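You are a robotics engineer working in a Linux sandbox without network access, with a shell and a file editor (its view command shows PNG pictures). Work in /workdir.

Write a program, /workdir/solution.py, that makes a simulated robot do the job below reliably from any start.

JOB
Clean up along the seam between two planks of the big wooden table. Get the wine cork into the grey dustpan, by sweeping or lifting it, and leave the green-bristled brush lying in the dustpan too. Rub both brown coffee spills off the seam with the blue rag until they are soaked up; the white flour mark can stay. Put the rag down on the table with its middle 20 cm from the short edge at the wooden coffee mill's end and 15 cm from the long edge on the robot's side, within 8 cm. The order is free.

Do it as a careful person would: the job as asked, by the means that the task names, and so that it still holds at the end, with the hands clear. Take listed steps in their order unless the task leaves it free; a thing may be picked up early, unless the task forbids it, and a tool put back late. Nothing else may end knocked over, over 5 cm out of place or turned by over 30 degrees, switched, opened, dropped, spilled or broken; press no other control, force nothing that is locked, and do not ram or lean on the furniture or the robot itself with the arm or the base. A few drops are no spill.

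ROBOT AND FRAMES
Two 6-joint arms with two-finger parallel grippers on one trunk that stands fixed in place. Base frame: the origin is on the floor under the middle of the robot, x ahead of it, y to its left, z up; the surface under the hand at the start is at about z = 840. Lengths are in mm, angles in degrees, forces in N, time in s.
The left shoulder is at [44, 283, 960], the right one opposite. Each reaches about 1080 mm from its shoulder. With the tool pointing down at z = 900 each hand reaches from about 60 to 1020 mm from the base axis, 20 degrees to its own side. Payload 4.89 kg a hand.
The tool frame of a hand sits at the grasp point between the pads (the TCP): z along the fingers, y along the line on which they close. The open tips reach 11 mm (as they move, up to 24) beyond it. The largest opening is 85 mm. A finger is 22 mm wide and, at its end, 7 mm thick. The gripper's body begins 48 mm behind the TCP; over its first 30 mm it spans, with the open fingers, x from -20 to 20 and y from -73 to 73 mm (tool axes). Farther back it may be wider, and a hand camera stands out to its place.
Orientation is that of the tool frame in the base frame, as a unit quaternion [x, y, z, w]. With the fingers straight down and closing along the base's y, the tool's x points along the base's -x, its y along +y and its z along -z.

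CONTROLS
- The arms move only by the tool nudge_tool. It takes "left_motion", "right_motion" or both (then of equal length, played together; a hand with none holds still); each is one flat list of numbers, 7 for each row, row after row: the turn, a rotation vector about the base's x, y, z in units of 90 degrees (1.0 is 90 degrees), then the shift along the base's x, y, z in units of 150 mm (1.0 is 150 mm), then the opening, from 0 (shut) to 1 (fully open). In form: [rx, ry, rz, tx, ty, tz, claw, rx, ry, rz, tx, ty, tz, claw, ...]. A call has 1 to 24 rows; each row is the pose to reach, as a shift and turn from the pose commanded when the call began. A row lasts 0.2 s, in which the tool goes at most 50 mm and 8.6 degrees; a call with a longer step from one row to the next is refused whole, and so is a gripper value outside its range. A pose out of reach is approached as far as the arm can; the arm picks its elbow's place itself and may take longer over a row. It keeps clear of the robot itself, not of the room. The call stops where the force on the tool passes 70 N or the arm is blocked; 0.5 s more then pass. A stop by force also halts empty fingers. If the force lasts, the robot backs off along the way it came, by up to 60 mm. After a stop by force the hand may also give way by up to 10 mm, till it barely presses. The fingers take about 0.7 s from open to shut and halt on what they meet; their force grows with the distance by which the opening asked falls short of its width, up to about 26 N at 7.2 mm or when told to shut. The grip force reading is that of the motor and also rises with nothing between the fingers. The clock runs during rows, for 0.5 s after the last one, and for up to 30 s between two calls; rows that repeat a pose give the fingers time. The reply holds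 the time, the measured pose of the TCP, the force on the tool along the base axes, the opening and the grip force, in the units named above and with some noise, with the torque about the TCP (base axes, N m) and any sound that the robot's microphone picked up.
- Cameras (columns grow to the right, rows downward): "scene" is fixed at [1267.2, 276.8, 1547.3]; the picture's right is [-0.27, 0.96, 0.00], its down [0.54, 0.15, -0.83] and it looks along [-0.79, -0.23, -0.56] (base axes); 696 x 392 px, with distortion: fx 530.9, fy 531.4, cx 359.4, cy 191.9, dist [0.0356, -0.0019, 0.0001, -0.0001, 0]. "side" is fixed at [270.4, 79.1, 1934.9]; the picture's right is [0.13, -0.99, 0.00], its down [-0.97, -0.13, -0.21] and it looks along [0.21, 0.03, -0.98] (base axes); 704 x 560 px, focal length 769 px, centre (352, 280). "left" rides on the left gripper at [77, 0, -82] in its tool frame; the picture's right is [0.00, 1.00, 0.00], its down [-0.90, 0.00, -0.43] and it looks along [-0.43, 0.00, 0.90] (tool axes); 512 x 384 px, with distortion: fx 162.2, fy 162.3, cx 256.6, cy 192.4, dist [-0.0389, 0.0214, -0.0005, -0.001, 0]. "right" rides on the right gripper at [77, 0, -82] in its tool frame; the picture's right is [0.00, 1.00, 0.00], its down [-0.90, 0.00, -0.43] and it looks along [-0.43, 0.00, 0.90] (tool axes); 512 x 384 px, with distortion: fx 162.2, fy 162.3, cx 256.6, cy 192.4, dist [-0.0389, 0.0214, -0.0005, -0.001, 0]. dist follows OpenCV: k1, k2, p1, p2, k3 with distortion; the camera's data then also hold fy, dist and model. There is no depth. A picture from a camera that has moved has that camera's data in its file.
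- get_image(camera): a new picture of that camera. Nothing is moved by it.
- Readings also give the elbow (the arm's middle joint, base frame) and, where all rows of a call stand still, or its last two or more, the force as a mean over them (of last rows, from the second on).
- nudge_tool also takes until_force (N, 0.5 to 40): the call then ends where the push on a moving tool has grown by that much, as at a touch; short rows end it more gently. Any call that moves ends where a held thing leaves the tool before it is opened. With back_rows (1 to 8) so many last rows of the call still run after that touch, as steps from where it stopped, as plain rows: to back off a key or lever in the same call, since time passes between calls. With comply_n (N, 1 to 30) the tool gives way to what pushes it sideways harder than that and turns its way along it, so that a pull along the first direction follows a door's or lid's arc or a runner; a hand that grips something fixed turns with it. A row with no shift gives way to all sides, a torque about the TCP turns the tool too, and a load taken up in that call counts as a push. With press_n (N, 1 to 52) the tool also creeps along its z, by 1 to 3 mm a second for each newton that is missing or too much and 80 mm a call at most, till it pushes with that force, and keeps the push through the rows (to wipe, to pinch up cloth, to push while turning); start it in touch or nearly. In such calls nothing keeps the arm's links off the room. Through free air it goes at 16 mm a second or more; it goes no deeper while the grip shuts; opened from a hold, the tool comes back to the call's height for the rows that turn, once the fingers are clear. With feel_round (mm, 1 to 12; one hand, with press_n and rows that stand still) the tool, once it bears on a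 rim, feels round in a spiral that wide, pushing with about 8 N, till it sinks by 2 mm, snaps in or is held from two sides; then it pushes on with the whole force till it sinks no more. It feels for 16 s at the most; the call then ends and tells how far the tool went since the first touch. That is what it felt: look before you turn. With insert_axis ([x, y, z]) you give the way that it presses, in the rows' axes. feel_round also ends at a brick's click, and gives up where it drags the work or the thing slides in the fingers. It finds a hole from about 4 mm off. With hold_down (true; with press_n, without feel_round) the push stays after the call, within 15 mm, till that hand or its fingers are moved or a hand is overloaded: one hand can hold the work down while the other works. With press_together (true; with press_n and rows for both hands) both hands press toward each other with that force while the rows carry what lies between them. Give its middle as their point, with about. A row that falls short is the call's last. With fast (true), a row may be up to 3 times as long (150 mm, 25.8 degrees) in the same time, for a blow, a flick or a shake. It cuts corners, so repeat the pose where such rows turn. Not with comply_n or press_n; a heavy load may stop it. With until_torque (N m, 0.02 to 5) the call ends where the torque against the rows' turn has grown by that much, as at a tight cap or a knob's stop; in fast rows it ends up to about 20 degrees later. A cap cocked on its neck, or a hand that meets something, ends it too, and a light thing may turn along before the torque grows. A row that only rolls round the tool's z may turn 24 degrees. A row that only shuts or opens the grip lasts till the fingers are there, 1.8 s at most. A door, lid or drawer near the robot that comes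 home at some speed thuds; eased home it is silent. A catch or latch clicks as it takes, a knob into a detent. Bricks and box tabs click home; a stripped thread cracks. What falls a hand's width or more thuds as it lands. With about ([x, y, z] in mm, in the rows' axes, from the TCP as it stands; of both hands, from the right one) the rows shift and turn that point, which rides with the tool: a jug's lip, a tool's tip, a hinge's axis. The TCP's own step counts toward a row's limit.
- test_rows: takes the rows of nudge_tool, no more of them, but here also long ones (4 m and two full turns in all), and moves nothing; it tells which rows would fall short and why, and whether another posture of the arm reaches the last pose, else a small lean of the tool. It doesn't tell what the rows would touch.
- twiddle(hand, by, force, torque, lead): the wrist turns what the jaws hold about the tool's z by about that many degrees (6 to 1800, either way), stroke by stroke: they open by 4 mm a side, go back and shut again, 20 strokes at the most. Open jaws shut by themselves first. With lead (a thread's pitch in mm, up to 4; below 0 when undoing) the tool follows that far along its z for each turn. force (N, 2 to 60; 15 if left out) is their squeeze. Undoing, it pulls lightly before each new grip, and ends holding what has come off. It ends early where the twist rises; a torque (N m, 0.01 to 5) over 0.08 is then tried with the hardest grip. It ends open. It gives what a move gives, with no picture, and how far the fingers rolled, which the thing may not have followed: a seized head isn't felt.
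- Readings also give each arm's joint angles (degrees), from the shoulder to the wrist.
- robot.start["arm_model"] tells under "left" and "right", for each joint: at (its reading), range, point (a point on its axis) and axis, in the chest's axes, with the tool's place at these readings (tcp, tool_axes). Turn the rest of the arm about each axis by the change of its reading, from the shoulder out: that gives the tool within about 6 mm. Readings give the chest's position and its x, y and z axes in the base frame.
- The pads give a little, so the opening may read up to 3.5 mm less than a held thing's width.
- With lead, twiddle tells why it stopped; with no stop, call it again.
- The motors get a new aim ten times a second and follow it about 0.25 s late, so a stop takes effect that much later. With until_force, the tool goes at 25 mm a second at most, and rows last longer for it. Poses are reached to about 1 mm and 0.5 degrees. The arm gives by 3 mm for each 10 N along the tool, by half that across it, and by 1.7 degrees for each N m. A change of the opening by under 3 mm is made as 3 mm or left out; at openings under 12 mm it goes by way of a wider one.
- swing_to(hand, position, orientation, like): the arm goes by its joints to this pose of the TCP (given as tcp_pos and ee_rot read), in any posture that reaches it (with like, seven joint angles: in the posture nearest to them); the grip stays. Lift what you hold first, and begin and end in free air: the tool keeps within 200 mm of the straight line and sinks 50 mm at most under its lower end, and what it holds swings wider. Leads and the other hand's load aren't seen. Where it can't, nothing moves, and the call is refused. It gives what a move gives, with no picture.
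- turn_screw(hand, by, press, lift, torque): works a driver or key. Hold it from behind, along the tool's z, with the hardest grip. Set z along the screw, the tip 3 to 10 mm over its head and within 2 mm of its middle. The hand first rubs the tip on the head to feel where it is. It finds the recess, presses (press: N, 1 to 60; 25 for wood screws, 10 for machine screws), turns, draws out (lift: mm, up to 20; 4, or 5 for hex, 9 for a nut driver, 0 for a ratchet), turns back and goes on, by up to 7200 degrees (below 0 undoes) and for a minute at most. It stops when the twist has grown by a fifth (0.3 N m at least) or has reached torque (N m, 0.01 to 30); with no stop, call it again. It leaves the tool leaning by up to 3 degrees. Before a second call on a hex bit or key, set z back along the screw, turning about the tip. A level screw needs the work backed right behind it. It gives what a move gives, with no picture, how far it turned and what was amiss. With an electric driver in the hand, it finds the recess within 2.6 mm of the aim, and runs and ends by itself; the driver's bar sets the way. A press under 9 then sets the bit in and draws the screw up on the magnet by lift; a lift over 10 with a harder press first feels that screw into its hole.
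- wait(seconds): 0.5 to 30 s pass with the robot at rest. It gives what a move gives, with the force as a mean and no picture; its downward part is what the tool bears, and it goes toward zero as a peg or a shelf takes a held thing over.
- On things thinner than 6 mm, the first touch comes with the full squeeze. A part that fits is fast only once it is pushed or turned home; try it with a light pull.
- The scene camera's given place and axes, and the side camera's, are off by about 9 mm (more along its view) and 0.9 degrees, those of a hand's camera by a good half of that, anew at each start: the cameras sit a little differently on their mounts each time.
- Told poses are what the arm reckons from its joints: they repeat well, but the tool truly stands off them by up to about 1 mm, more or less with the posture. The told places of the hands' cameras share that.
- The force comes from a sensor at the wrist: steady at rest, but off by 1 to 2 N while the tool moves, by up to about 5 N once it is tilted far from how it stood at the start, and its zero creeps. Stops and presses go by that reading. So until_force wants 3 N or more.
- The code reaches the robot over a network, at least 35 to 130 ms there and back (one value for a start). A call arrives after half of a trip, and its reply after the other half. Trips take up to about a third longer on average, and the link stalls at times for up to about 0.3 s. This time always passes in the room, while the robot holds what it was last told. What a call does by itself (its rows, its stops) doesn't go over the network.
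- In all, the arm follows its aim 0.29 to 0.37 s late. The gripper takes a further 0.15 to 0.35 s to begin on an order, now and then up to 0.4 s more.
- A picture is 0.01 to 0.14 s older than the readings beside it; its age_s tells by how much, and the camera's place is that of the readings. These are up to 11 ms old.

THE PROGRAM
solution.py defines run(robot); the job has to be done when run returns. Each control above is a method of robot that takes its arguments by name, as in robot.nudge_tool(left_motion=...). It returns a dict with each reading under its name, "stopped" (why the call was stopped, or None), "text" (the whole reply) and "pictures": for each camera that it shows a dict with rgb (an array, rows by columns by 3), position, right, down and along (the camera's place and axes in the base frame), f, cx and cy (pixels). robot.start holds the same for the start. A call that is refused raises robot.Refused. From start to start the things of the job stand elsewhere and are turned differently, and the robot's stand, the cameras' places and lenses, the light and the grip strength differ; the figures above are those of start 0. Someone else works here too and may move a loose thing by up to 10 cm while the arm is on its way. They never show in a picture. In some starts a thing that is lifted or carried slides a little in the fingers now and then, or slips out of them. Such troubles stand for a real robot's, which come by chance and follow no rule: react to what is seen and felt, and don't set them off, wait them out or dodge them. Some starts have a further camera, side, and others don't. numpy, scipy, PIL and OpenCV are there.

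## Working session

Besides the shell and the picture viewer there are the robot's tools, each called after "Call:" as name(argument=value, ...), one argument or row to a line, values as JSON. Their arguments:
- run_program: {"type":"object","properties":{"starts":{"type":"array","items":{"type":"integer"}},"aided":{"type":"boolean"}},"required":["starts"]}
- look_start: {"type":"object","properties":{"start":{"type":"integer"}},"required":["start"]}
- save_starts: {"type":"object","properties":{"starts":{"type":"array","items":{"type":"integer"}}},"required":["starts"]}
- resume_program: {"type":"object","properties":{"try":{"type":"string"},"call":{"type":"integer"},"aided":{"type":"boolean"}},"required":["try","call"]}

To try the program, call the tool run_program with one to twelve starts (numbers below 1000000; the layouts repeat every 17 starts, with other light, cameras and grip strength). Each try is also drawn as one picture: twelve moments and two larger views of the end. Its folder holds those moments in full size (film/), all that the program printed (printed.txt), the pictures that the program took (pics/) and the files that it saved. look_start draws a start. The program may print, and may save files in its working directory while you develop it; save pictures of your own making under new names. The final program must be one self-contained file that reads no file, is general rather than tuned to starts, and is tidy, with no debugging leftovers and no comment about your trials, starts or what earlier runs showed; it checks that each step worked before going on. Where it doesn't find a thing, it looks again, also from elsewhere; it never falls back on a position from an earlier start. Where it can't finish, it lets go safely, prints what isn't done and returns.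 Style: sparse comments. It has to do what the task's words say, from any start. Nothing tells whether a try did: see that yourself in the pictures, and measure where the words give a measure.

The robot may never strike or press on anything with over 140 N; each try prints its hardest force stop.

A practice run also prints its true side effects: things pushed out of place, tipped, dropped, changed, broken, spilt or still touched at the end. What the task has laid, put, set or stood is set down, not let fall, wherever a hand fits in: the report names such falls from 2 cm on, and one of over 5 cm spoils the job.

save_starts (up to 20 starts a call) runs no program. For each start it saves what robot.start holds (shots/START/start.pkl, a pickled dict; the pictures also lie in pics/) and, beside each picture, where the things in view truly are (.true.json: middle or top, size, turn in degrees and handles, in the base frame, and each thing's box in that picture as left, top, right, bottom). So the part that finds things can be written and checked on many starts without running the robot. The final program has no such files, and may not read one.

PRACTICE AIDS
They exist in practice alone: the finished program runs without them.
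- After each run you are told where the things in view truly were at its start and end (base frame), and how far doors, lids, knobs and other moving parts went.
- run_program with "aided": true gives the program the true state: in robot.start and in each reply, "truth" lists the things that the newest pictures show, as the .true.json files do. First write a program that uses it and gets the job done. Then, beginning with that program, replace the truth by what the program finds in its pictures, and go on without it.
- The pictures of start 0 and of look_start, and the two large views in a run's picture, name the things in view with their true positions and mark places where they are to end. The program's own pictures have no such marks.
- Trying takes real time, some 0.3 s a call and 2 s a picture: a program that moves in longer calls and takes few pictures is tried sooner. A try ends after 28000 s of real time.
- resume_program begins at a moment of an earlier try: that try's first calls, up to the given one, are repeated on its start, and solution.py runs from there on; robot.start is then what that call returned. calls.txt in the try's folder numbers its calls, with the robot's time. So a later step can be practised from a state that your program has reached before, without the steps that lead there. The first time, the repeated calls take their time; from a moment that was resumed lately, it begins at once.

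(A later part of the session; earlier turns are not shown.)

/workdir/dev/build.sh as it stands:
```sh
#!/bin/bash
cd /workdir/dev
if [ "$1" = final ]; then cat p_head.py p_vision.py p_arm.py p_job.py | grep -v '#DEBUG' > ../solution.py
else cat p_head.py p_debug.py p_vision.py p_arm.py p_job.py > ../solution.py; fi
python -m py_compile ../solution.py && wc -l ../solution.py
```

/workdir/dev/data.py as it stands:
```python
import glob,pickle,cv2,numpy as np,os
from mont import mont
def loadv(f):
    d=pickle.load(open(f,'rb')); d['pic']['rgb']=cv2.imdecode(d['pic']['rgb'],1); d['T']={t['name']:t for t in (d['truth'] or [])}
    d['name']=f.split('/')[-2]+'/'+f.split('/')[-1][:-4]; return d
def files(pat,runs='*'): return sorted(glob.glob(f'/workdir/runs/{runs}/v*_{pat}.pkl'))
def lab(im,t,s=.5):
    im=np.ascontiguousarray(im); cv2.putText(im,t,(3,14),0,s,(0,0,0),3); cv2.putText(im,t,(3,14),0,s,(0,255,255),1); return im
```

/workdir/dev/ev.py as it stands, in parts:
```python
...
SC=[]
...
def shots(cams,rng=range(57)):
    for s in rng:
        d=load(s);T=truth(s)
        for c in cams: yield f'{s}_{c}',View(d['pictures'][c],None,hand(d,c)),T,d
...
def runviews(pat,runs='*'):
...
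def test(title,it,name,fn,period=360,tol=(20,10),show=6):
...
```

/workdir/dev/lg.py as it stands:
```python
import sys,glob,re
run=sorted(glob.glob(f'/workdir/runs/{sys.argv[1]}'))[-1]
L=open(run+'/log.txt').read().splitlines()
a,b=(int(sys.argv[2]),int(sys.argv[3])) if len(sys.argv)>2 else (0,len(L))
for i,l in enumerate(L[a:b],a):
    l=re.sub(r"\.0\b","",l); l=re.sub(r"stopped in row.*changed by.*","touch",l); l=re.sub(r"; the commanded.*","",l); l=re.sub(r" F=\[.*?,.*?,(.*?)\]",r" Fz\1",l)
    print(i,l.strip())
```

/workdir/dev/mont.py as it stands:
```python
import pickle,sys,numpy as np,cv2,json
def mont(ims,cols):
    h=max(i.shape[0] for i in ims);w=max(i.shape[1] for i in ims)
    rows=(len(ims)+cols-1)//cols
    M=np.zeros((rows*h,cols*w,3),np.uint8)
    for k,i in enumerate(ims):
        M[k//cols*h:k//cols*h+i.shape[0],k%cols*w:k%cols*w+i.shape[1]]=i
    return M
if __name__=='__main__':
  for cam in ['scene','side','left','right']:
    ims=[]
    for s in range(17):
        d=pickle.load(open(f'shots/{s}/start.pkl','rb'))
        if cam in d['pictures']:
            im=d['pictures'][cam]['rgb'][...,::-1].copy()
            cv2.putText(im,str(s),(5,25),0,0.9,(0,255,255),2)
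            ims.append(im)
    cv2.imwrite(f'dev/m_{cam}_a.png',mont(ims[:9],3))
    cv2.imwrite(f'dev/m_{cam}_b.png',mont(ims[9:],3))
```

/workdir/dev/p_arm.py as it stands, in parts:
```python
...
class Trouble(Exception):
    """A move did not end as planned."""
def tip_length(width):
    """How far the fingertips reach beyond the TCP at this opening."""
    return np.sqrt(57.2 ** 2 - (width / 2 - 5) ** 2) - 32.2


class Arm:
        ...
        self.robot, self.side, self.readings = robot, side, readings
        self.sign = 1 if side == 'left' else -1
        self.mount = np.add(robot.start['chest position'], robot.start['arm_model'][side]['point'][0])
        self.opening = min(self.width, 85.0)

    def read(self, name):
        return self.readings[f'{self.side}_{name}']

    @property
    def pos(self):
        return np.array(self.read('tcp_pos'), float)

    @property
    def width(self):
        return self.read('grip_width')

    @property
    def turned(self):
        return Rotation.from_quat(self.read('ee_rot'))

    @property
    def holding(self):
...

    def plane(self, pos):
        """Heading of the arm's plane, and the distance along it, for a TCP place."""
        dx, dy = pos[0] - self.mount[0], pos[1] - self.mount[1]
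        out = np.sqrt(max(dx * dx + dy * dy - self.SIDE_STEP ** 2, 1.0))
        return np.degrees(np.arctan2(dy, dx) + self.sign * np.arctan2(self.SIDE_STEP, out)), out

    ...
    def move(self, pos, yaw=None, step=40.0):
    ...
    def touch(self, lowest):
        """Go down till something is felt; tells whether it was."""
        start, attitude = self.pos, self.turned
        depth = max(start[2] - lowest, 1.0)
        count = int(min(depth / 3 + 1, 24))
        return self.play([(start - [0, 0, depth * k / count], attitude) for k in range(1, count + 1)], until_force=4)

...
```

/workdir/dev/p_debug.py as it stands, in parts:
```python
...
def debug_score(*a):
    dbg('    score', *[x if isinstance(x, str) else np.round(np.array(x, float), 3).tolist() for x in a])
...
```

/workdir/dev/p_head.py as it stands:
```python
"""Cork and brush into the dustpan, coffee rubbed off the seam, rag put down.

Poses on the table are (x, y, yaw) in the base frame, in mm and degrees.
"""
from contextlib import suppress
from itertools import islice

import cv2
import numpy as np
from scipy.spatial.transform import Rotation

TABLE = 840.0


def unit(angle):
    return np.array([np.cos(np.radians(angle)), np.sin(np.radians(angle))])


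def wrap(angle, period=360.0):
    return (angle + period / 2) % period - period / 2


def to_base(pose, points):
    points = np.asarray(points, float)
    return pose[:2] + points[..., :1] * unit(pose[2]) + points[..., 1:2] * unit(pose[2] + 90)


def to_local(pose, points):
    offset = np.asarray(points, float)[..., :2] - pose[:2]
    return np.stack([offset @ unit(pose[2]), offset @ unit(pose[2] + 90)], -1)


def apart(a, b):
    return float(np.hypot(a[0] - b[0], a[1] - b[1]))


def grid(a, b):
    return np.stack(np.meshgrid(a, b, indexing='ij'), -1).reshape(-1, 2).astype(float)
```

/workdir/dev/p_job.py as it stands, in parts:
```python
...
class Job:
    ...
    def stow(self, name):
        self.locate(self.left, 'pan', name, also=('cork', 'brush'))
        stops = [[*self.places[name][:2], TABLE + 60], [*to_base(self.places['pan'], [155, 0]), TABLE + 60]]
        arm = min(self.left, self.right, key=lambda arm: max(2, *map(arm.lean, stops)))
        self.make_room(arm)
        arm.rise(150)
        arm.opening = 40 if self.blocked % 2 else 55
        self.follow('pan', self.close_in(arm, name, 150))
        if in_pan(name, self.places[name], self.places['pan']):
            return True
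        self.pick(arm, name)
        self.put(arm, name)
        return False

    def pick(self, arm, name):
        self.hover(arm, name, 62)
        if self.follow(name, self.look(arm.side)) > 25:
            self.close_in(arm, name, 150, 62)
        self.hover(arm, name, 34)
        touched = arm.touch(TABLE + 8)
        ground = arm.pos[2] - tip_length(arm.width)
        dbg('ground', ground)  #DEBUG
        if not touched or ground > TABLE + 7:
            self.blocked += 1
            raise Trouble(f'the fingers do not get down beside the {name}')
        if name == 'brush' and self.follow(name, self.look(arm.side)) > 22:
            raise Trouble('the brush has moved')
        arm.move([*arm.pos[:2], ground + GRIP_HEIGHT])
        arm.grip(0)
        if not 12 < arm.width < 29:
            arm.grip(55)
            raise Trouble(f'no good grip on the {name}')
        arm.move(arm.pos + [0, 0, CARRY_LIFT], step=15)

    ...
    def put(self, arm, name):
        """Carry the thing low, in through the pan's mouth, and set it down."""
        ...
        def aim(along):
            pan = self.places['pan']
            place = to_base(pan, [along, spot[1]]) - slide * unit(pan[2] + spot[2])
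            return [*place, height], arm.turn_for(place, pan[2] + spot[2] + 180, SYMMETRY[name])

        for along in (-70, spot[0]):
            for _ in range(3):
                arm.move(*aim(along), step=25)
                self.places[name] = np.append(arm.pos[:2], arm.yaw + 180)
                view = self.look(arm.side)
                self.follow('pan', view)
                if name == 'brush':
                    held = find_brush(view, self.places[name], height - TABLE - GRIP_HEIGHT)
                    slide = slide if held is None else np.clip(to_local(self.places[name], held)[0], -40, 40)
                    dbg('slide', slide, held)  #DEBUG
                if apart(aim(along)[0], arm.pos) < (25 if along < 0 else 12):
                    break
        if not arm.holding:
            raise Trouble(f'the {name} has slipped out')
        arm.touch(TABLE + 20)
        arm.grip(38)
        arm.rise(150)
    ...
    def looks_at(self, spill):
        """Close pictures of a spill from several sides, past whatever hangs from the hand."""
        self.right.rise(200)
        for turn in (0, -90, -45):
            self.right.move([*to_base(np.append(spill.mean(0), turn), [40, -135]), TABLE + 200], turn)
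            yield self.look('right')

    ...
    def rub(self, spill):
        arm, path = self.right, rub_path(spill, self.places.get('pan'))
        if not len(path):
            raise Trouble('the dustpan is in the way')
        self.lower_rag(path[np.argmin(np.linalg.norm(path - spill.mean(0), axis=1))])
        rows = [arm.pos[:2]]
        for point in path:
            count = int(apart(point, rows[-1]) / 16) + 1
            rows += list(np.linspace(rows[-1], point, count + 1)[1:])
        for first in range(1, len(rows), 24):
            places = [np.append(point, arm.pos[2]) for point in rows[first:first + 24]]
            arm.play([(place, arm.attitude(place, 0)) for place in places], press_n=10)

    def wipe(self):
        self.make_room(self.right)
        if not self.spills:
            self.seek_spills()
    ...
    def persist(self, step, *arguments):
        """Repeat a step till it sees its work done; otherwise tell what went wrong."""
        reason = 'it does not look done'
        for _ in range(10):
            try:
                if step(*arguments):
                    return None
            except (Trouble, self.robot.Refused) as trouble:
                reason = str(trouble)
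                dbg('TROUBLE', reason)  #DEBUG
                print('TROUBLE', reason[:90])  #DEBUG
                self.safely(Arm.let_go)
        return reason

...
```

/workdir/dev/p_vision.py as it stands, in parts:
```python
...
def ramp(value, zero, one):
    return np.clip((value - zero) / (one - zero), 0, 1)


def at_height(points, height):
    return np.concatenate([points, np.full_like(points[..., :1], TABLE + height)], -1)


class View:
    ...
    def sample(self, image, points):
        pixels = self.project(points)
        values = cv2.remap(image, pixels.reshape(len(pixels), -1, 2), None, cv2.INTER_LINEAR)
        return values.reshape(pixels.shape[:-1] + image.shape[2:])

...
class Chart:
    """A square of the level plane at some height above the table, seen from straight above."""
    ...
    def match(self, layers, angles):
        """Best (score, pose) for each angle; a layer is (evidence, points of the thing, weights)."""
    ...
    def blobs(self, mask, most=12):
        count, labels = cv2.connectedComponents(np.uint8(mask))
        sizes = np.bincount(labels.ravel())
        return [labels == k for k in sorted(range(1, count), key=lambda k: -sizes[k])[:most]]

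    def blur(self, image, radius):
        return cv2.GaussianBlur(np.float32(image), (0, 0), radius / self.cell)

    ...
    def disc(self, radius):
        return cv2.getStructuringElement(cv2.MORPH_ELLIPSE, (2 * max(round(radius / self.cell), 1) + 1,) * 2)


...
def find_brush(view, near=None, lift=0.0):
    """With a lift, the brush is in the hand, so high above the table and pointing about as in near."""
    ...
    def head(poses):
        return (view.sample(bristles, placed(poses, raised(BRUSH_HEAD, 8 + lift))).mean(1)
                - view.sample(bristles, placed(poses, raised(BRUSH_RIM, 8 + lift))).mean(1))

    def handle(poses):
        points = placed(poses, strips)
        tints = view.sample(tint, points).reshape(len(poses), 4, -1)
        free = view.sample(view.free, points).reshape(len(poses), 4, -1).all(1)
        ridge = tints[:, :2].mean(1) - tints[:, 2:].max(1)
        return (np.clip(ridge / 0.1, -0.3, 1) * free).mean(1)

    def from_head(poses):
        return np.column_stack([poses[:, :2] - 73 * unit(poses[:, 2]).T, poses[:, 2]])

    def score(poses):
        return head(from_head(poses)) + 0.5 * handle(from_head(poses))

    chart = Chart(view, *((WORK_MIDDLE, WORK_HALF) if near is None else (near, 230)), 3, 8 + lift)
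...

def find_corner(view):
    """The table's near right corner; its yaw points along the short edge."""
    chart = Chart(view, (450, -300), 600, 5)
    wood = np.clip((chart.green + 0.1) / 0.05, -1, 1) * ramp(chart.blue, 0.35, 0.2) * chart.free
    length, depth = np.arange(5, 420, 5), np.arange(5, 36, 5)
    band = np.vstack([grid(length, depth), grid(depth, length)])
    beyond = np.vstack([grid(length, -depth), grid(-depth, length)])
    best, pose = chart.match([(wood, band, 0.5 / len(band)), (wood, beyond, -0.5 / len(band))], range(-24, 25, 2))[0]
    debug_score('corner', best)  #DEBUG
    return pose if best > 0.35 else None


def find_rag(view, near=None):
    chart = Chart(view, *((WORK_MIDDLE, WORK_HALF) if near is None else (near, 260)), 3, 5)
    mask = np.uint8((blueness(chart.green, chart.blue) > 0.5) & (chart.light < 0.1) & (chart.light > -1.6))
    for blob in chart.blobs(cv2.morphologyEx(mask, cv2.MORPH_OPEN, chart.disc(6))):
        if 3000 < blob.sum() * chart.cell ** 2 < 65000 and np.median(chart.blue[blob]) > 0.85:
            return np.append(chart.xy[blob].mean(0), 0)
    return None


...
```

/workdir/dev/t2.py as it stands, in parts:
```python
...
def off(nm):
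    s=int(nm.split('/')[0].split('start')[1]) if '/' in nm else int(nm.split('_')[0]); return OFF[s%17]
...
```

View /workdir/runs/008_start26/film.png

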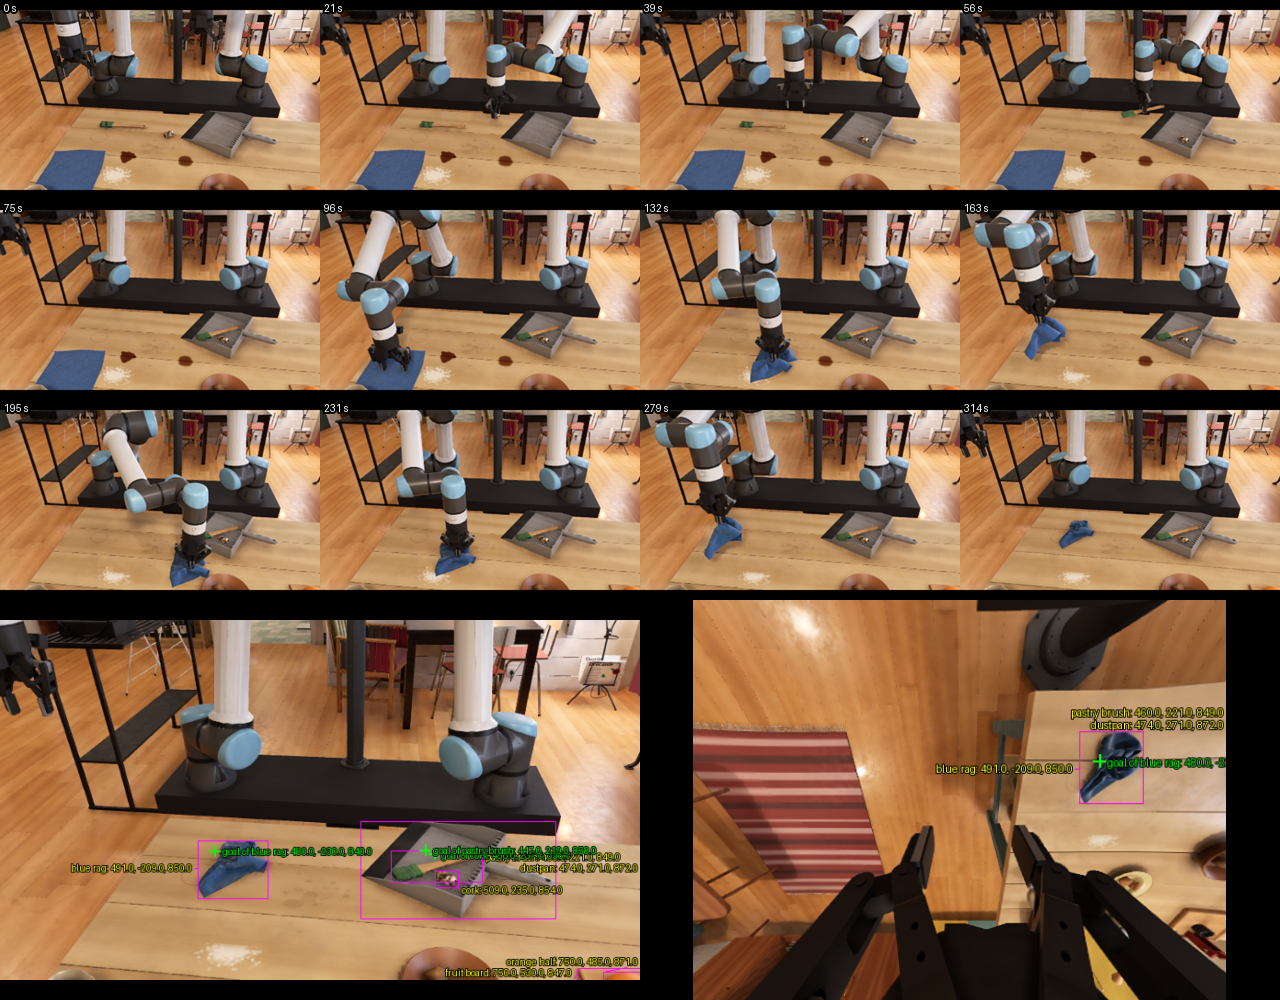

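```bash
cd /workdir/dev; for r in 17 26 28; do grep -h "stain" ../runs/008_start$r/log.txt; stat -c '%y' ../runs/008_start$r/v001* ../runs/008_start$r/log.txt | cut -c12-19 | tr '\n' ' '; echo; done; cat > c14.py <<'E'
from t2 import *
A=[];B=[];C=[]
cm=lambda a,k: cv2.applyColorMap(np.uint8(np.clip(a*k+128,0,255)),cv2.COLORMAP_JET)[::-1,::-1]
for nm,v,T,d in runviews('looksat',sys.argv[1]):
    if d['readings']['right_grip_width']<1: continue
    c=d['spills'][0].mean(0)
    chart=Chart(v,c,90,1.2)
    tone=chart.blue-.25*chart.light
    g=np.ma.median(np.ma.array(tone,mask=~chart.free|(abs(tone)>.18)),1).filled(0)[:,None]
    A.append(lab(v.sample(d['pic']['rgb'],at_height(chart.xy,0))[::-1,::-1,::-1],nm[9:-8])); B.append(cm(chart.blur(tone-g,2),1000)); C.append(cv2.resize(d['pic']['rgb'][...,::-1],(151,113)))
n=min(len(A),10); cv2.imwrite('o.png',mont(C[:n]+A[:n]+B[:n],n))
E
python c14.py '008*'
```

```text
    score stain [-0.044, -0.036, -0.019, -0.004] 1.0
stain 0.0
    score stain [-0.03, -0.024, -0.012, -0.002] 1.0
stain 0.0
17:01:17 17:23:07 
stain inf
    score stain [-0.062, -0.054, -0.024, -0.003] 1.0
stain 15.75
    score stain [-0.058, -0.048, -0.027, -0.007] 0.994
stain 0.0
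17:01:16 17:32:53 
    score stain [-0.027, -0.022, -0.015, -0.002] 0.959
stain 0.0
    score stain [-0.035, -0.034, -0.027, -0.004] 1.0
stain 0.0
17:01:18 17:22:43 
```

View /workdir/dev/o.png

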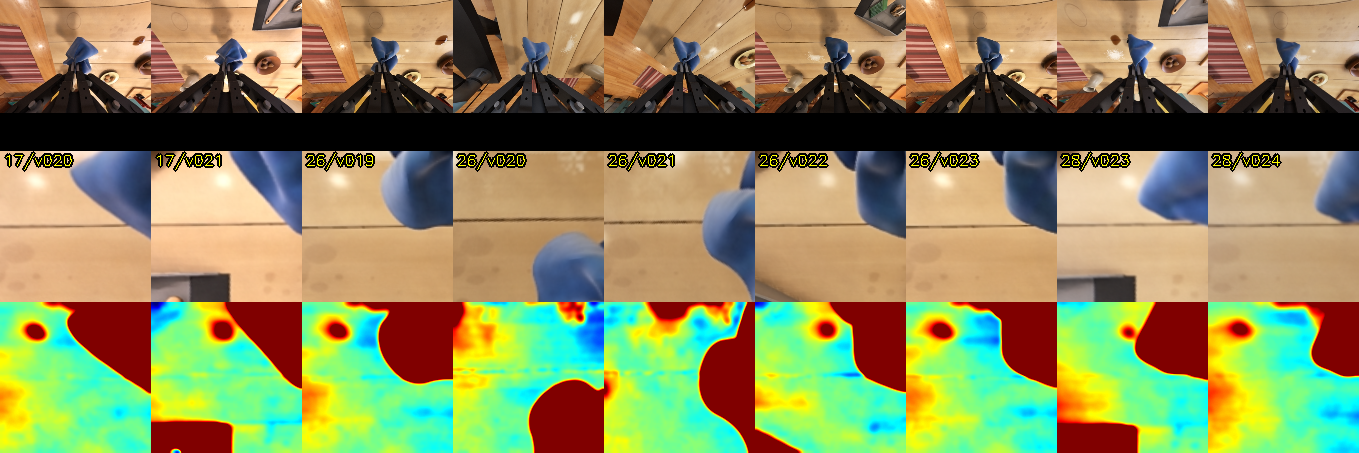

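```bash
cd /workdir/runs; for f in 008_start17/v*.pkl; do echo -n "$(basename $f .pkl) $(stat -c '%y' $f | cut -c15-19); "; done; echo; for f in 005_start1/v*.pkl; do echo -n "$(basename $f .pkl) $(stat -c '%y' $f | cut -c15-19); "; done; echo; grep -h "survey\b\|follow\|corner" 008_start28/log.txt | grep -v look | head -60 | tr '\n' ';'
```

```text
v001_corksurvey 01:17; v002_corkclosein 01:22; v003_corkpick 01:25; v004_corkput 01:47; v005_corkput 01:54; v006_corkclosein 02:10; v007_brushclosein 02:16; v008_brushpick 02:20; v009_brushclosein 02:28; v010_brushclosein 02:33; v011_brushpick 02:40; v012_brushput 02:59; v013_brushput 03:06; v014_brushclosein 03:22; v015_survey 03:36; v016_looksat 03:42; v017_looksat 03:47; v018_closein 03:54; v019_pinchrag 03:58; v020_looksat 14:19; v021_looksat 21:18; v022_closein 22:36; v023_corksurvey 22:47; v024_corkclosein 22:54; v025_brushclosein 23:01; 
v001_survey 55:00; v002_cork0 55:08; v003_cork1 55:12; v004_cork2 55:19; v005_corkheld 55:31; v006_corkput0 55:39; v007_corkput1 55:48; v008_corkdone 56:05; v009_brush0 56:24; v010_brush1 56:28; v011_brush2 56:35; v012_brushheld 56:46; v013_brushput0 56:55; v014_brushput1 57:02; v015_brushdone 57:18; v016_survey 57:43; v017_rag0 57:48; v018_rag1 57:52; v019_rag2 58:09; v020_ragheld 59:44; v021_residue 04:49; v022_residue 09:52; v023_ragdone 11:41; v024_survey 11:45; v025_scene 11:46; 
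survey pan [544.5 187.2  90. ];survey cork [ 665.1 -105.6  172.8];survey brush [ 589.7 -250.4  355.8];follow cork [ 662.9 -102.6  172.6];follow pan [544.5 187.2  90. ];follow cork [ 664.9 -102.5  171.1];follow pan [550.5 189.5  90.8];follow pan [557.2 197.8  91.5];follow cork [592.2 344.3  82.2];follow pan [537.  193.2  88.2];follow brush [ 592.4 -240.5  355.8];follow pan [535.5 201.5  86.5];follow brush [ 713.1 -304.   174. ];follow brush [ 561.1 -292.   352.2];follow brush [ 565.2 -292.1  356.5];follow brush [ 567.8 -291.7  356.5];follow brush [ 567.8 -291.4  356.5];follow pan [549.  190.2  88.8];follow pan [543.8 185.8  93.5];follow pan [546.8 187.2  95.2];follow brush [535.4 292.1 145.5];follow pan [546.8 185.   91.2];survey rag [ 774.3 -209.     0. ];    score corner 0.856;survey corner [ 430. -320.    0.];follow rag [ 813.8 -200.4    0. ];follow rag [ 802.9 -199.6    0. ];follow rag [ 544.2 -103.2    0. ];    score corner 0.79;corner [ 430. -320.    0.];survey pan [545.8 187.2  90.4];survey cork [594.3 353.7  93. ];survey brush [535.9 292.6 145.8];follow cork [592.6 343.5  82.3];follow pan [535.2 193.2  87.6];follow brush [535.  292.3 145.8];follow pan [545.  184.2  90.4];
```

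```bash
cd /workdir/dev; python lg.py 008_start28 | sed -n '42,64p' | cut -c1-200; ls ../runs/008_start28 | tr '\n' ' '; cat > sv.py <<'E'
import sys
from data import *
ims=[]
for a in sys.argv[2:]:
    run,n=a.split(':')
    for k in n.split(','):
        f=sorted(glob.glob(f'/workdir/runs/{run}/v{int(k):03d}_*.pkl'))[-1]; d=loadv(f); ims.append(lab(cv2.resize(d['pic']['rgb'][...,::-1],(512,384)),d['name']))
cv2.imwrite('/workdir/dev/o.png',mont(ims,int(sys.argv[1])))
E
python sv.py 3 008_start28:8,9,25
```

```text
41 score pan 0.605 0.692
42 follow pan [537.  193.2  88.2]
43 t=37.2 l [589.6, -250.8, 990.2] yaw=-184 Fz -0.1 w=54.9
44 look 7 brushclosein [('cork', [597, 347, 854], -89, 0), ('stpan', [550, 358, 872], -90, 0), ('brush', [590, -239, 846], -8, 0), ('e rag', [817, -208, 841], None, None)]
45 score brush 1.226
46 follow brush [ 592.4 -240.5  355.8]
47 score pan 0.151 0.977
48 follow pan [535.5 201.5  86.5]
49 t=39.1 l [592.3, -240.3, 902.4] yaw=-184 Fz 0.3 w=54.9
50 look 8 brushpick [('cork', [597, 347, 854], -89, 0), ('stpan', [550, 358, 872], -90, 0), ('brush', [565, -290, 846], -8, 0), ('e rag', [817, -208, 841], None, None)]
51 score brush 1.002
52 follow brush [ 713.1 -304.   174. ]
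53 t=40.9 l [592.5, -240.8, 989.7] yaw=-184 Fz -0.4 w=54.9
54 t=46 l [669.5, -280.7, 989.6] yaw=-70 Fz -0.3 w=54.9
55 t=49.5 l [713.5, -303.6, 989.9] yaw=-6 Fz -0.7 w=54.9
56 look 9 brushclosein [('cork', [597, 347, 854], -89, 0), ('stpan', [550, 358, 872], -90, 0), ('brush', [565, -290, 846], -8, 0), ('e rag', [817, -208, 841], None, None)]
57 score brush 0.979
58 follow brush [ 561.1 -292.   352.2]
59 t=54.8 l [615.7, -297.2, 990.2] yaw=-123 Fz -0.4 w=54.9
60 t=58.3 l [561, -291, 990.4] yaw=-188 Fz -0.1 w=54.9
61 look 10 brushclosein [('cork', [597, 347, 854], -89, 0), ('stpan', [550, 358, 872], -90, 0), ('brush', [565, -290, 846], -8, 0), ('e rag', [817, -208, 841], None, None)]
62 score brush 1.172
63 follow brush [ 565.2 -292.1  356.5]
calls.txt film film.png log.txt pics printed.txt solution.py v001_corksurvey.pkl v002_corkclosein.pkl v003_corkpick.pkl v004_corkput.pkl v005_corkput.pkl v006_corkclosein.pkl v007_brushclosein.pkl v008_brushpick.pkl v009_brushclosein.pkl v010_brushclosein.pkl v011_brushclosein.pkl v012_brushpick.pkl v013_brushput.pkl v014_brushput.pkl v015_brushput.pkl v016_brushclosein.pkl v017_survey.pkl v018_looksat.pkl v019_survey.pkl v020_looksat.pkl v021_closein.pkl v022_pinchrag.pkl v023_looksat.pkl v024_looksat.pkl v025_closein.pkl v026_corksurvey.pkl v027_corkclosein.pkl v028_brushclosein.pkl 
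```

View /workdir/dev/o.png

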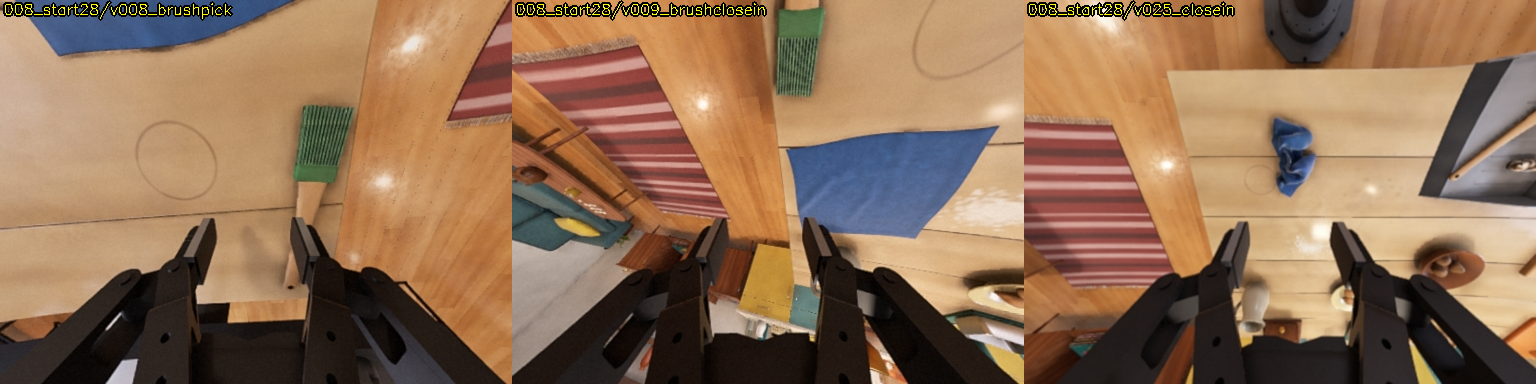

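```bash
cd /workdir/dev; python - <<'E'
s=open('p_vision.py').read()
s=s.replace('''        return head(from_head(poses)) + 0.5 * handle(from_head(poses))
''','''        as_before = 0 if near is None else 0.04 * np.cos(np.radians(poses[:, 2] - near[2]))
        return head(from_head(poses)) + 0.5 * handle(from_head(poses)) + as_before
''')
s=s.replace('''    for blob in chart.blobs(cv2.morphologyEx(mask, cv2.MORPH_OPEN, chart.disc(6))):
        if 3000''','''    mask = cv2.morphologyEx(cv2.morphologyEx(mask, cv2.MORPH_CLOSE, chart.disc(9)), cv2.MORPH_OPEN, chart.disc(6))
    for blob in chart.blobs(mask):
        if 3000''')
s=s.replace("return pose if best > 0.35 else None","return pose if best > 0.5 else None")
open('p_vision.py','w').write(s)

s=open('p_job.py').read()
s=s.replace('''        for turn in (0, -90, -45):
            self.right.move([*to_base(np.append(spill.mean(0), turn), [40, -135]), TABLE + 200], turn)
''','''        for turn in (-60, -95, -130):
            self.right.move([*(spill.mean(0) - [0, 150]), TABLE + 200], turn)
''')
s=s.replace('''        touched = arm.touch(TABLE + 8)
        ground = arm.pos[2] - tip_length(arm.width)
''','''        ground = arm.pos[2] - tip_length(arm.width) if arm.touch(TABLE + 12) else TABLE
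''').replace("        if not touched or ground > TABLE + 7:","        if ground > TABLE + 7:")
s=s.replace('''        self.pick(arm, name)
        self.put(arm, name)
        return False
''','''        self.pick(arm, name)
        try:
            self.put(arm, name)
        finally:
            self.places[name] = arm.grasp
        return False
''')
s=s.replace('''                self.places[name] = np.append(arm.pos[:2], arm.yaw + 180)
''','')
s=s.replace("find_brush(view, self.places[name], height","find_brush(view, arm.grasp, height").replace("to_local(self.places[name], held)","to_local(arm.grasp, held)")
s=s.replace('''press_n=10)

''','''press_n=10)
            if not arm.holding:
                raise Trouble('the rag has slipped out')

''')
s=s.replace('''        reason = 'it does not look done'
''','''        reason, self.lost, self.blocked = 'it does not look done', 0, 0
''')
open('p_job.py','w').write(s)
s=open('p_arm.py').read()
s=s.replace('''    def plane(self, pos):''','''    @property
    def grasp(self):
        """The pose of a thing that lies between the fingers and points toward the camera."""
        return np.append(self.pos[:2], self.yaw + 180)

    def plane(self, pos):''')
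open('p_arm.py','w').write(s)
E
cat > t3.py <<'E'
from t2 import *
E=[]
for nm,v,T,d in itertools.chain(shots(['left','right','scene','side']),runviews('*survey'),runviews('ragdone'),runviews('closein')):
    SC.clear(); p=find_corner(v); t=np.array([*(off(nm)+[380,-380]),0])
    if p is not None: E.append((apart(to_base(p,[150,200]),to_base(t,[150,200])),SC[-1][1],nm))
E.sort(reverse=True); print(len(E),[(round(a),round(b,2),c) for a,b,c in E[:14]])
for tag in ('ragdone','closein','*survey'):
    test('rag '+tag,runviews(tag),'blue rag',lambda v,t,T:(SC.append(('r',0)),find_rag(v,t if tag!='*survey' else None))[1],tol=(25,999),show=5)
for tag in ('brush0','brush1','brush2','brushclosein','brushpick','brushdone'):
    test('brush '+tag,runviews(tag),'pastry brush',lambda v,t,T:find_brush(v,t+[5,5,2]),tol=(15,6),show=3)
for tag in ('brush0','brushclosein'):
    test('brush flipped prior '+tag,runviews(tag),'pastry brush',lambda v,t,T:find_brush(v,t+[5,5,182]),tol=(15,6),show=3)
E
python t3.py; ./build.sh
```

```text
254 [(305, 0.52, '56_scene'), (175, 0.57, '008_start26/v017_closein'), (160, 0.57, '008_start17/v018_closein'), (130, 0.55, '008_start28/v021_closein'), (74, 0.51, '55_scene'), (70, 0.56, '47_side'), (61, 0.64, '26_scene'), (60, 0.6, '2_scene'), (55, 0.57, '13_side'), (49, 0.57, '54_scene'), (45, 0.6, '20_scene'), (44, 0.78, '11_scene'), (40, 0.63, '28_scene'), (36, 0.78, '36_scene')]
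rag ragdone ok 8 bad 0 0.01s err [5.5 0. ] [8.2 0. ] score [0] [0]
rag closein ok 6 bad 0 0.01s err [7.9 0. ] [12.  0.] score [0] [0]
rag *survey ok 34 bad 9 0.02s err [12.1  0. ] [24.4  0. ] score [0] [0]
     004_start11/v001_survey [40.47, 0.0] [0.0]
     004_start11/v016_survey [35.66, 0.0] [0.0]
     005_start11/v001_survey [44.96, 0.0] [0.0]
     005_start11/v016_survey [35.11, 0.0] [0.0]
     005_start15/v001_survey [48.06, 0.0] [0.0]
brush brush0 ok 17 bad 0 0.02s err [3.8 1.8] [9.7 3. ] score [1.16] [1.37]
brush brush1 ok 15 bad 1 0.02s err [5.2 1.5] [10.5  3.5] score [1.02] [1.45]
     005_start7/v010_brush1 [33.57, 0.5] [1.41]
brush brush2 ok 13 bad 1 0.02s err [3.9 1. ] [9.5 2.2] score [0.97] [1.36]
     005_start3/v011_brush2 None [[0.0]]
brush brushclosein ok 14 bad 0 0.02s err [4.7 0.6] [7.5 4.5] score [1.02] [1.54]
brush brushpick ok 6 bad 0 0.02s err [4.2 0.9] [4.8 4.8] score [0.98] [1.49]
brush brushdone ok 11 bad 0 0.02s err [4.2 0.5] [11.3  2.2] score [1.34] [1.53]
brush flipped prior brush0 ok 17 bad 0 0.02s err [3.8 1.8] [9.7 3. ] score [1.08] [1.29]
brush flipped prior brushclosein ok 14 bad 0 0.02s err [4.7 0.6] [7.5 4.5] score [0.94] [1.46]
880 ../solution.py
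```

```bash
cd /workdir/dev; python - <<'E'
s=open('p_vision.py').read()
a=s.index("def find_corner"); b=s.index("def find_rag")
s=s[:a]+'''def find_corner(view):
    """The table's near right corner, where paler wood meets the floor; its yaw points along the short edge."""
    _, green, blue = np.moveaxis(view.colour, -1, 0)
    wood = np.float32(np.clip((green + 0.1) / 0.05, -1, 1) * ramp(blue, 0.35, 0.2) * view.free)
    band = grid(np.arange(5, 320, 5), np.arange(5, 36, 5))
    edges = [(band, band * [1, -1]), (band[:, ::-1], band[:, ::-1] * [-1, 1])]
    chart = Chart(view, (450, -300), 600, 5)
    seen = view.sample(wood, at_height(chart.xy, 0))
    inner, outer = (np.vstack(bands) for bands in zip(*edges))
    pose = chart.match([(seen, inner, 1), (seen, outer, -1)], range(-24, 25, 2))[0][1]
    shades = [[view.sample(wood, at_height(to_base(pose, points), 0)).mean() for points in edge] for edge in edges]
    debug_score('corner', min(min(on, -off) for on, off in shades), np.ravel(shades))  #DEBUG
    return pose if all(on > 0.35 and off < -0.3 for on, off in shades) else None


'''+s[b:]
open('p_vision.py','w').write(s)
E
cat > t3.py <<'E'
from t2 import *
for title,it in [(c,shots([c])) for c in ['left','right','scene','side']]+[(t,runviews(t)) for t in ('survey','corksurvey','ragdone','closein','rag0','looksat')]:
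  E=[];N=[]
  for nm,v,T,d in it:
    SC.clear(); p=find_corner(v); t=np.array([*(off(nm)+[380,-380]),0])
    if p is not None: E.append((apart(to_base(p,[150,200]),to_base(t,[150,200])),SC[-1][1],nm))
    else: N.append(round(float(SC[-1][1]),2))
  E.sort(reverse=True); print(title,len(E),[(round(a),round(float(b),2),c) for a,b,c in E[:4]],'none',len(N),sorted(N)[-5:])
E
python t3.py
```

```text
left 32 [(32, 0.48, '3_left'), (32, 0.39, '35_left'), (25, 0.48, '16_left'), (21, 0.39, '25_left')] none 25 [-0.01, 0.17, 0.24, 0.24, 0.25]
right 54 [(11, 0.89, '15_right'), (11, 0.88, '30_right'), (11, 0.73, '24_right'), (11, 0.72, '32_right')] none 3 [-0.0, -0.0, -0.0]
scene 33 [(44, 0.47, '11_scene'), (38, 0.48, '28_scene'), (36, 0.49, '36_scene'), (32, 0.56, '0_scene')] none 24 [0.22, 0.25, 0.25, 0.25, 0.3]
side 42 [(29, 0.54, '11_side'), (21, 0.78, '51_side'), (18, 0.62, '10_side'), (18, 0.6, '16_side')] none 15 [0.27, 0.27, 0.28, 0.29, 0.29]
survey 2 [(15, 0.69, '008_start28/v019_survey'), (10, 0.55, '008_start28/v017_survey')] none 35 [0.18, 0.21, 0.23, 0.23, 0.24]
corksurvey 0 [] none 6 [-0.11, 0.03, 0.04, 0.22, 0.26]
ragdone 8 [(14, 0.36, '005_start15/v028_ragdone'), (7, 0.53, '005_start3/v023_ragdone'), (7, 0.5, '005_start11/v023_ragdone'), (7, 0.46, '005_start6/v035_ragdone')] none 0 []
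closein 3 [(16, 0.46, '008_start26/v024_closein'), (10, 0.75, '008_start28/v025_closein'), (5, 0.56, '008_start17/v022_closein')] none 3 [-0.0, -0.0, -0.0]
rag0 0 [] none 11 [-0.0, -0.0, -0.0, -0.0, -0.0]
looksat 0 [] none 15 [-0.0, -0.0, -0.0, -0.0, 0.03]
```

```bash
cd /workdir/dev; cat > t4.py <<'E'
from t2 import *
ims=[]
for nm,v,T,d in itertools.chain(runviews('survey','008*'),runviews('ragdone','005_start1[15]'),runviews('closein','008_start26')):
    SC.clear(); p=find_corner(v); print(nm,p,np.round(SC[-1][2],2))
    c=Chart(v,off(nm)+[480,-230],260,2)
    im=v.sample(d['pic']['rgb'],at_height(c.xy,0))[::-1,::-1,::-1]
    g=cv2.applyColorMap(np.uint8(np.clip(c.green*500+128,0,255)),cv2.COLORMAP_JET)[::-1,::-1]
    ims.append(np.vstack([lab(im,nm[4:]),g]))
cv2.imwrite('o.png',mont(ims[:6],6))
E
python t4.py
```

```text
008_start17/v015_survey None [ 0.94 -0.03  1.   -0.58]
008_start26/v014_survey None [ 0.93  0.1   1.   -0.6 ]
008_start28/v017_survey [ 430. -320.    0.] [ 0.94 -0.55  1.   -0.95]
008_start28/v019_survey [ 430. -315.    0.] [ 0.95 -0.69  1.   -0.89]
005_start11/v023_ragdone [ 435. -325.    0.] [ 0.89 -0.5   1.   -0.74]
005_start15/v028_ragdone [ 420. -340.    0.] [ 0.97 -0.36  1.   -0.57]
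008_start26/v017_closein None [ 0.7 -1.   1.   0. ]
008_start26/v024_closein [ 335. -415.    0.] [ 0.86 -0.75  1.   -0.46]
```

View /workdir/dev/o.png

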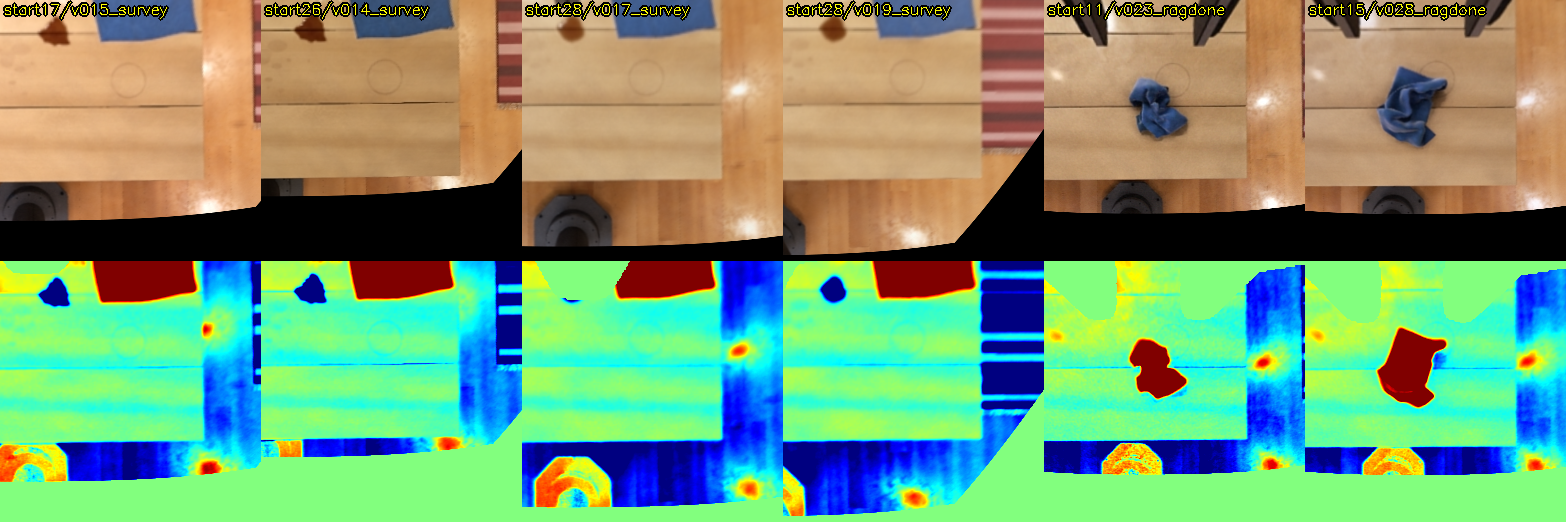

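```bash
cd /workdir/dev; python - <<'E'
s=open('p_vision.py').read()
a=s.index("    band = grid(np.arange(5, 320, 5)"); b=s.index("def find_rag")
s=s[:a]+'''    band = grid(np.arange(5, 320, 5), np.arange(5, 36, 5))
    inner, outer = (band, band[:, ::-1]), (band * [1, -1], band[:, ::-1] * [-1, 1])
    chart = Chart(view, (450, -300), 600, 5)
    seen = view.sample(wood, at_height(chart.xy, 0))
    pose = chart.match([(seen, np.vstack(inner), 1), (seen, np.vstack(outer), -1)], range(-24, 25, 2))[0][1]
    on, off, visible = (view.sample(image, at_height(to_base(pose, bands), 0)).mean(1)
                        for image, bands in ((wood, inner), (wood, outer), (view.free, outer)))
    debug_score('corner', min(on - off), [*on, *off, *visible])  #DEBUG
    return pose if min(on - off) > 0.6 and off[1] < -0.3 and min(visible) > 0.6 else None


'''+s[b:]
open('p_vision.py','w').write(s)
E
python t3.py; ./build.sh
```

```text
left 27 [(310, 0.62, '56_left'), (32, 1.38, '3_left'), (25, 1.27, '16_left'), (20, 1.55, '26_left')] none 30 [1.02, 1.05, 1.07, 1.09, 1.11]
right 54 [(11, 1.8, '15_right'), (11, 1.77, '30_right'), (11, 1.71, '34_right'), (11, 1.61, '16_right')] none 3 [0.85, 0.9, 0.91]
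scene 42 [(305, 0.67, '56_scene'), (74, 0.86, '55_scene'), (60, 0.83, '2_scene'), (49, 1.01, '54_scene')] none 15 [0.97, 1.11, 1.18, 1.24, 1.25]
side 43 [(29, 1.13, '11_side'), (21, 1.64, '51_side'), (18, 1.5, '10_side'), (18, 1.24, '16_side')] none 14 [0.9, 1.08, 1.18, 1.19, 1.19]
survey 25 [(22, 0.85, '005_start3/v001_survey'), (18, 1.08, '005_start15/v029_survey'), (18, 1.05, '005_start15/v021_survey'), (18, 0.84, '008_start26/v014_survey')] none 12 [0.99, 0.99, 0.99, 1.09, 1.1]
corksurvey 4 [(11, 0.89, '008_start17/v023_corksurvey'), (10, 1.01, '008_start28/v026_corksurvey'), (10, 0.95, '008_start28/v001_corksurvey'), (5, 0.81, '008_start17/v001_corksurvey')] none 2 [1.15, 1.15]
ragdone 8 [(14, 1.33, '005_start15/v028_ragdone'), (7, 1.46, '005_start3/v023_ragdone'), (7, 1.45, '005_start5/v023_ragdone'), (7, 1.39, '005_start11/v023_ragdone')] none 0 []
closein 3 [(16, 1.46, '008_start26/v024_closein'), (10, 1.7, '008_start28/v025_closein'), (5, 1.56, '008_start17/v022_closein')] none 3 [0.9, 0.99, 1.0]
rag0 0 [] none 11 [1.0, 1.0, 1.0, 1.0, 1.0]
looksat 1 [(18, 0.76, '008_start26/v021_looksat')] none 14 [0.8, 0.83, 0.83, 0.84, 0.87]
883 ../solution.py
```

```bash
cd /workdir/dev; sed -i 's/min(on - off) > 0.6 and/min(on - off) > 0.75 and/' p_vision.py; cat > t4.py <<'E'
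from t2 import *
ims=[]
for nm,v,T,d in shots(['right','left']):
    SC.clear(); p=find_corner(v)
    if (p is None and 'right' in nm) or nm.startswith('56'):
        print(nm,p,np.round(SC[-1][2],2)); ims.append(lab(v.picture['rgb'][...,::-1],nm))
cv2.imwrite('o.png',mont(ims[:6],3))
E
python t4.py; ./build.sh
```

```text
22_right None [ 0.93  0.91 -1.    0.    1.    0.  ]
41_right None [ 0.94  0.85 -1.    0.    1.    0.  ]
56_right None [ 0.94  0.9  -1.    0.    1.    0.  ]
56_left None [ 0.98  0.68  0.36 -0.37  1.    1.  ]
883 ../solution.py
```

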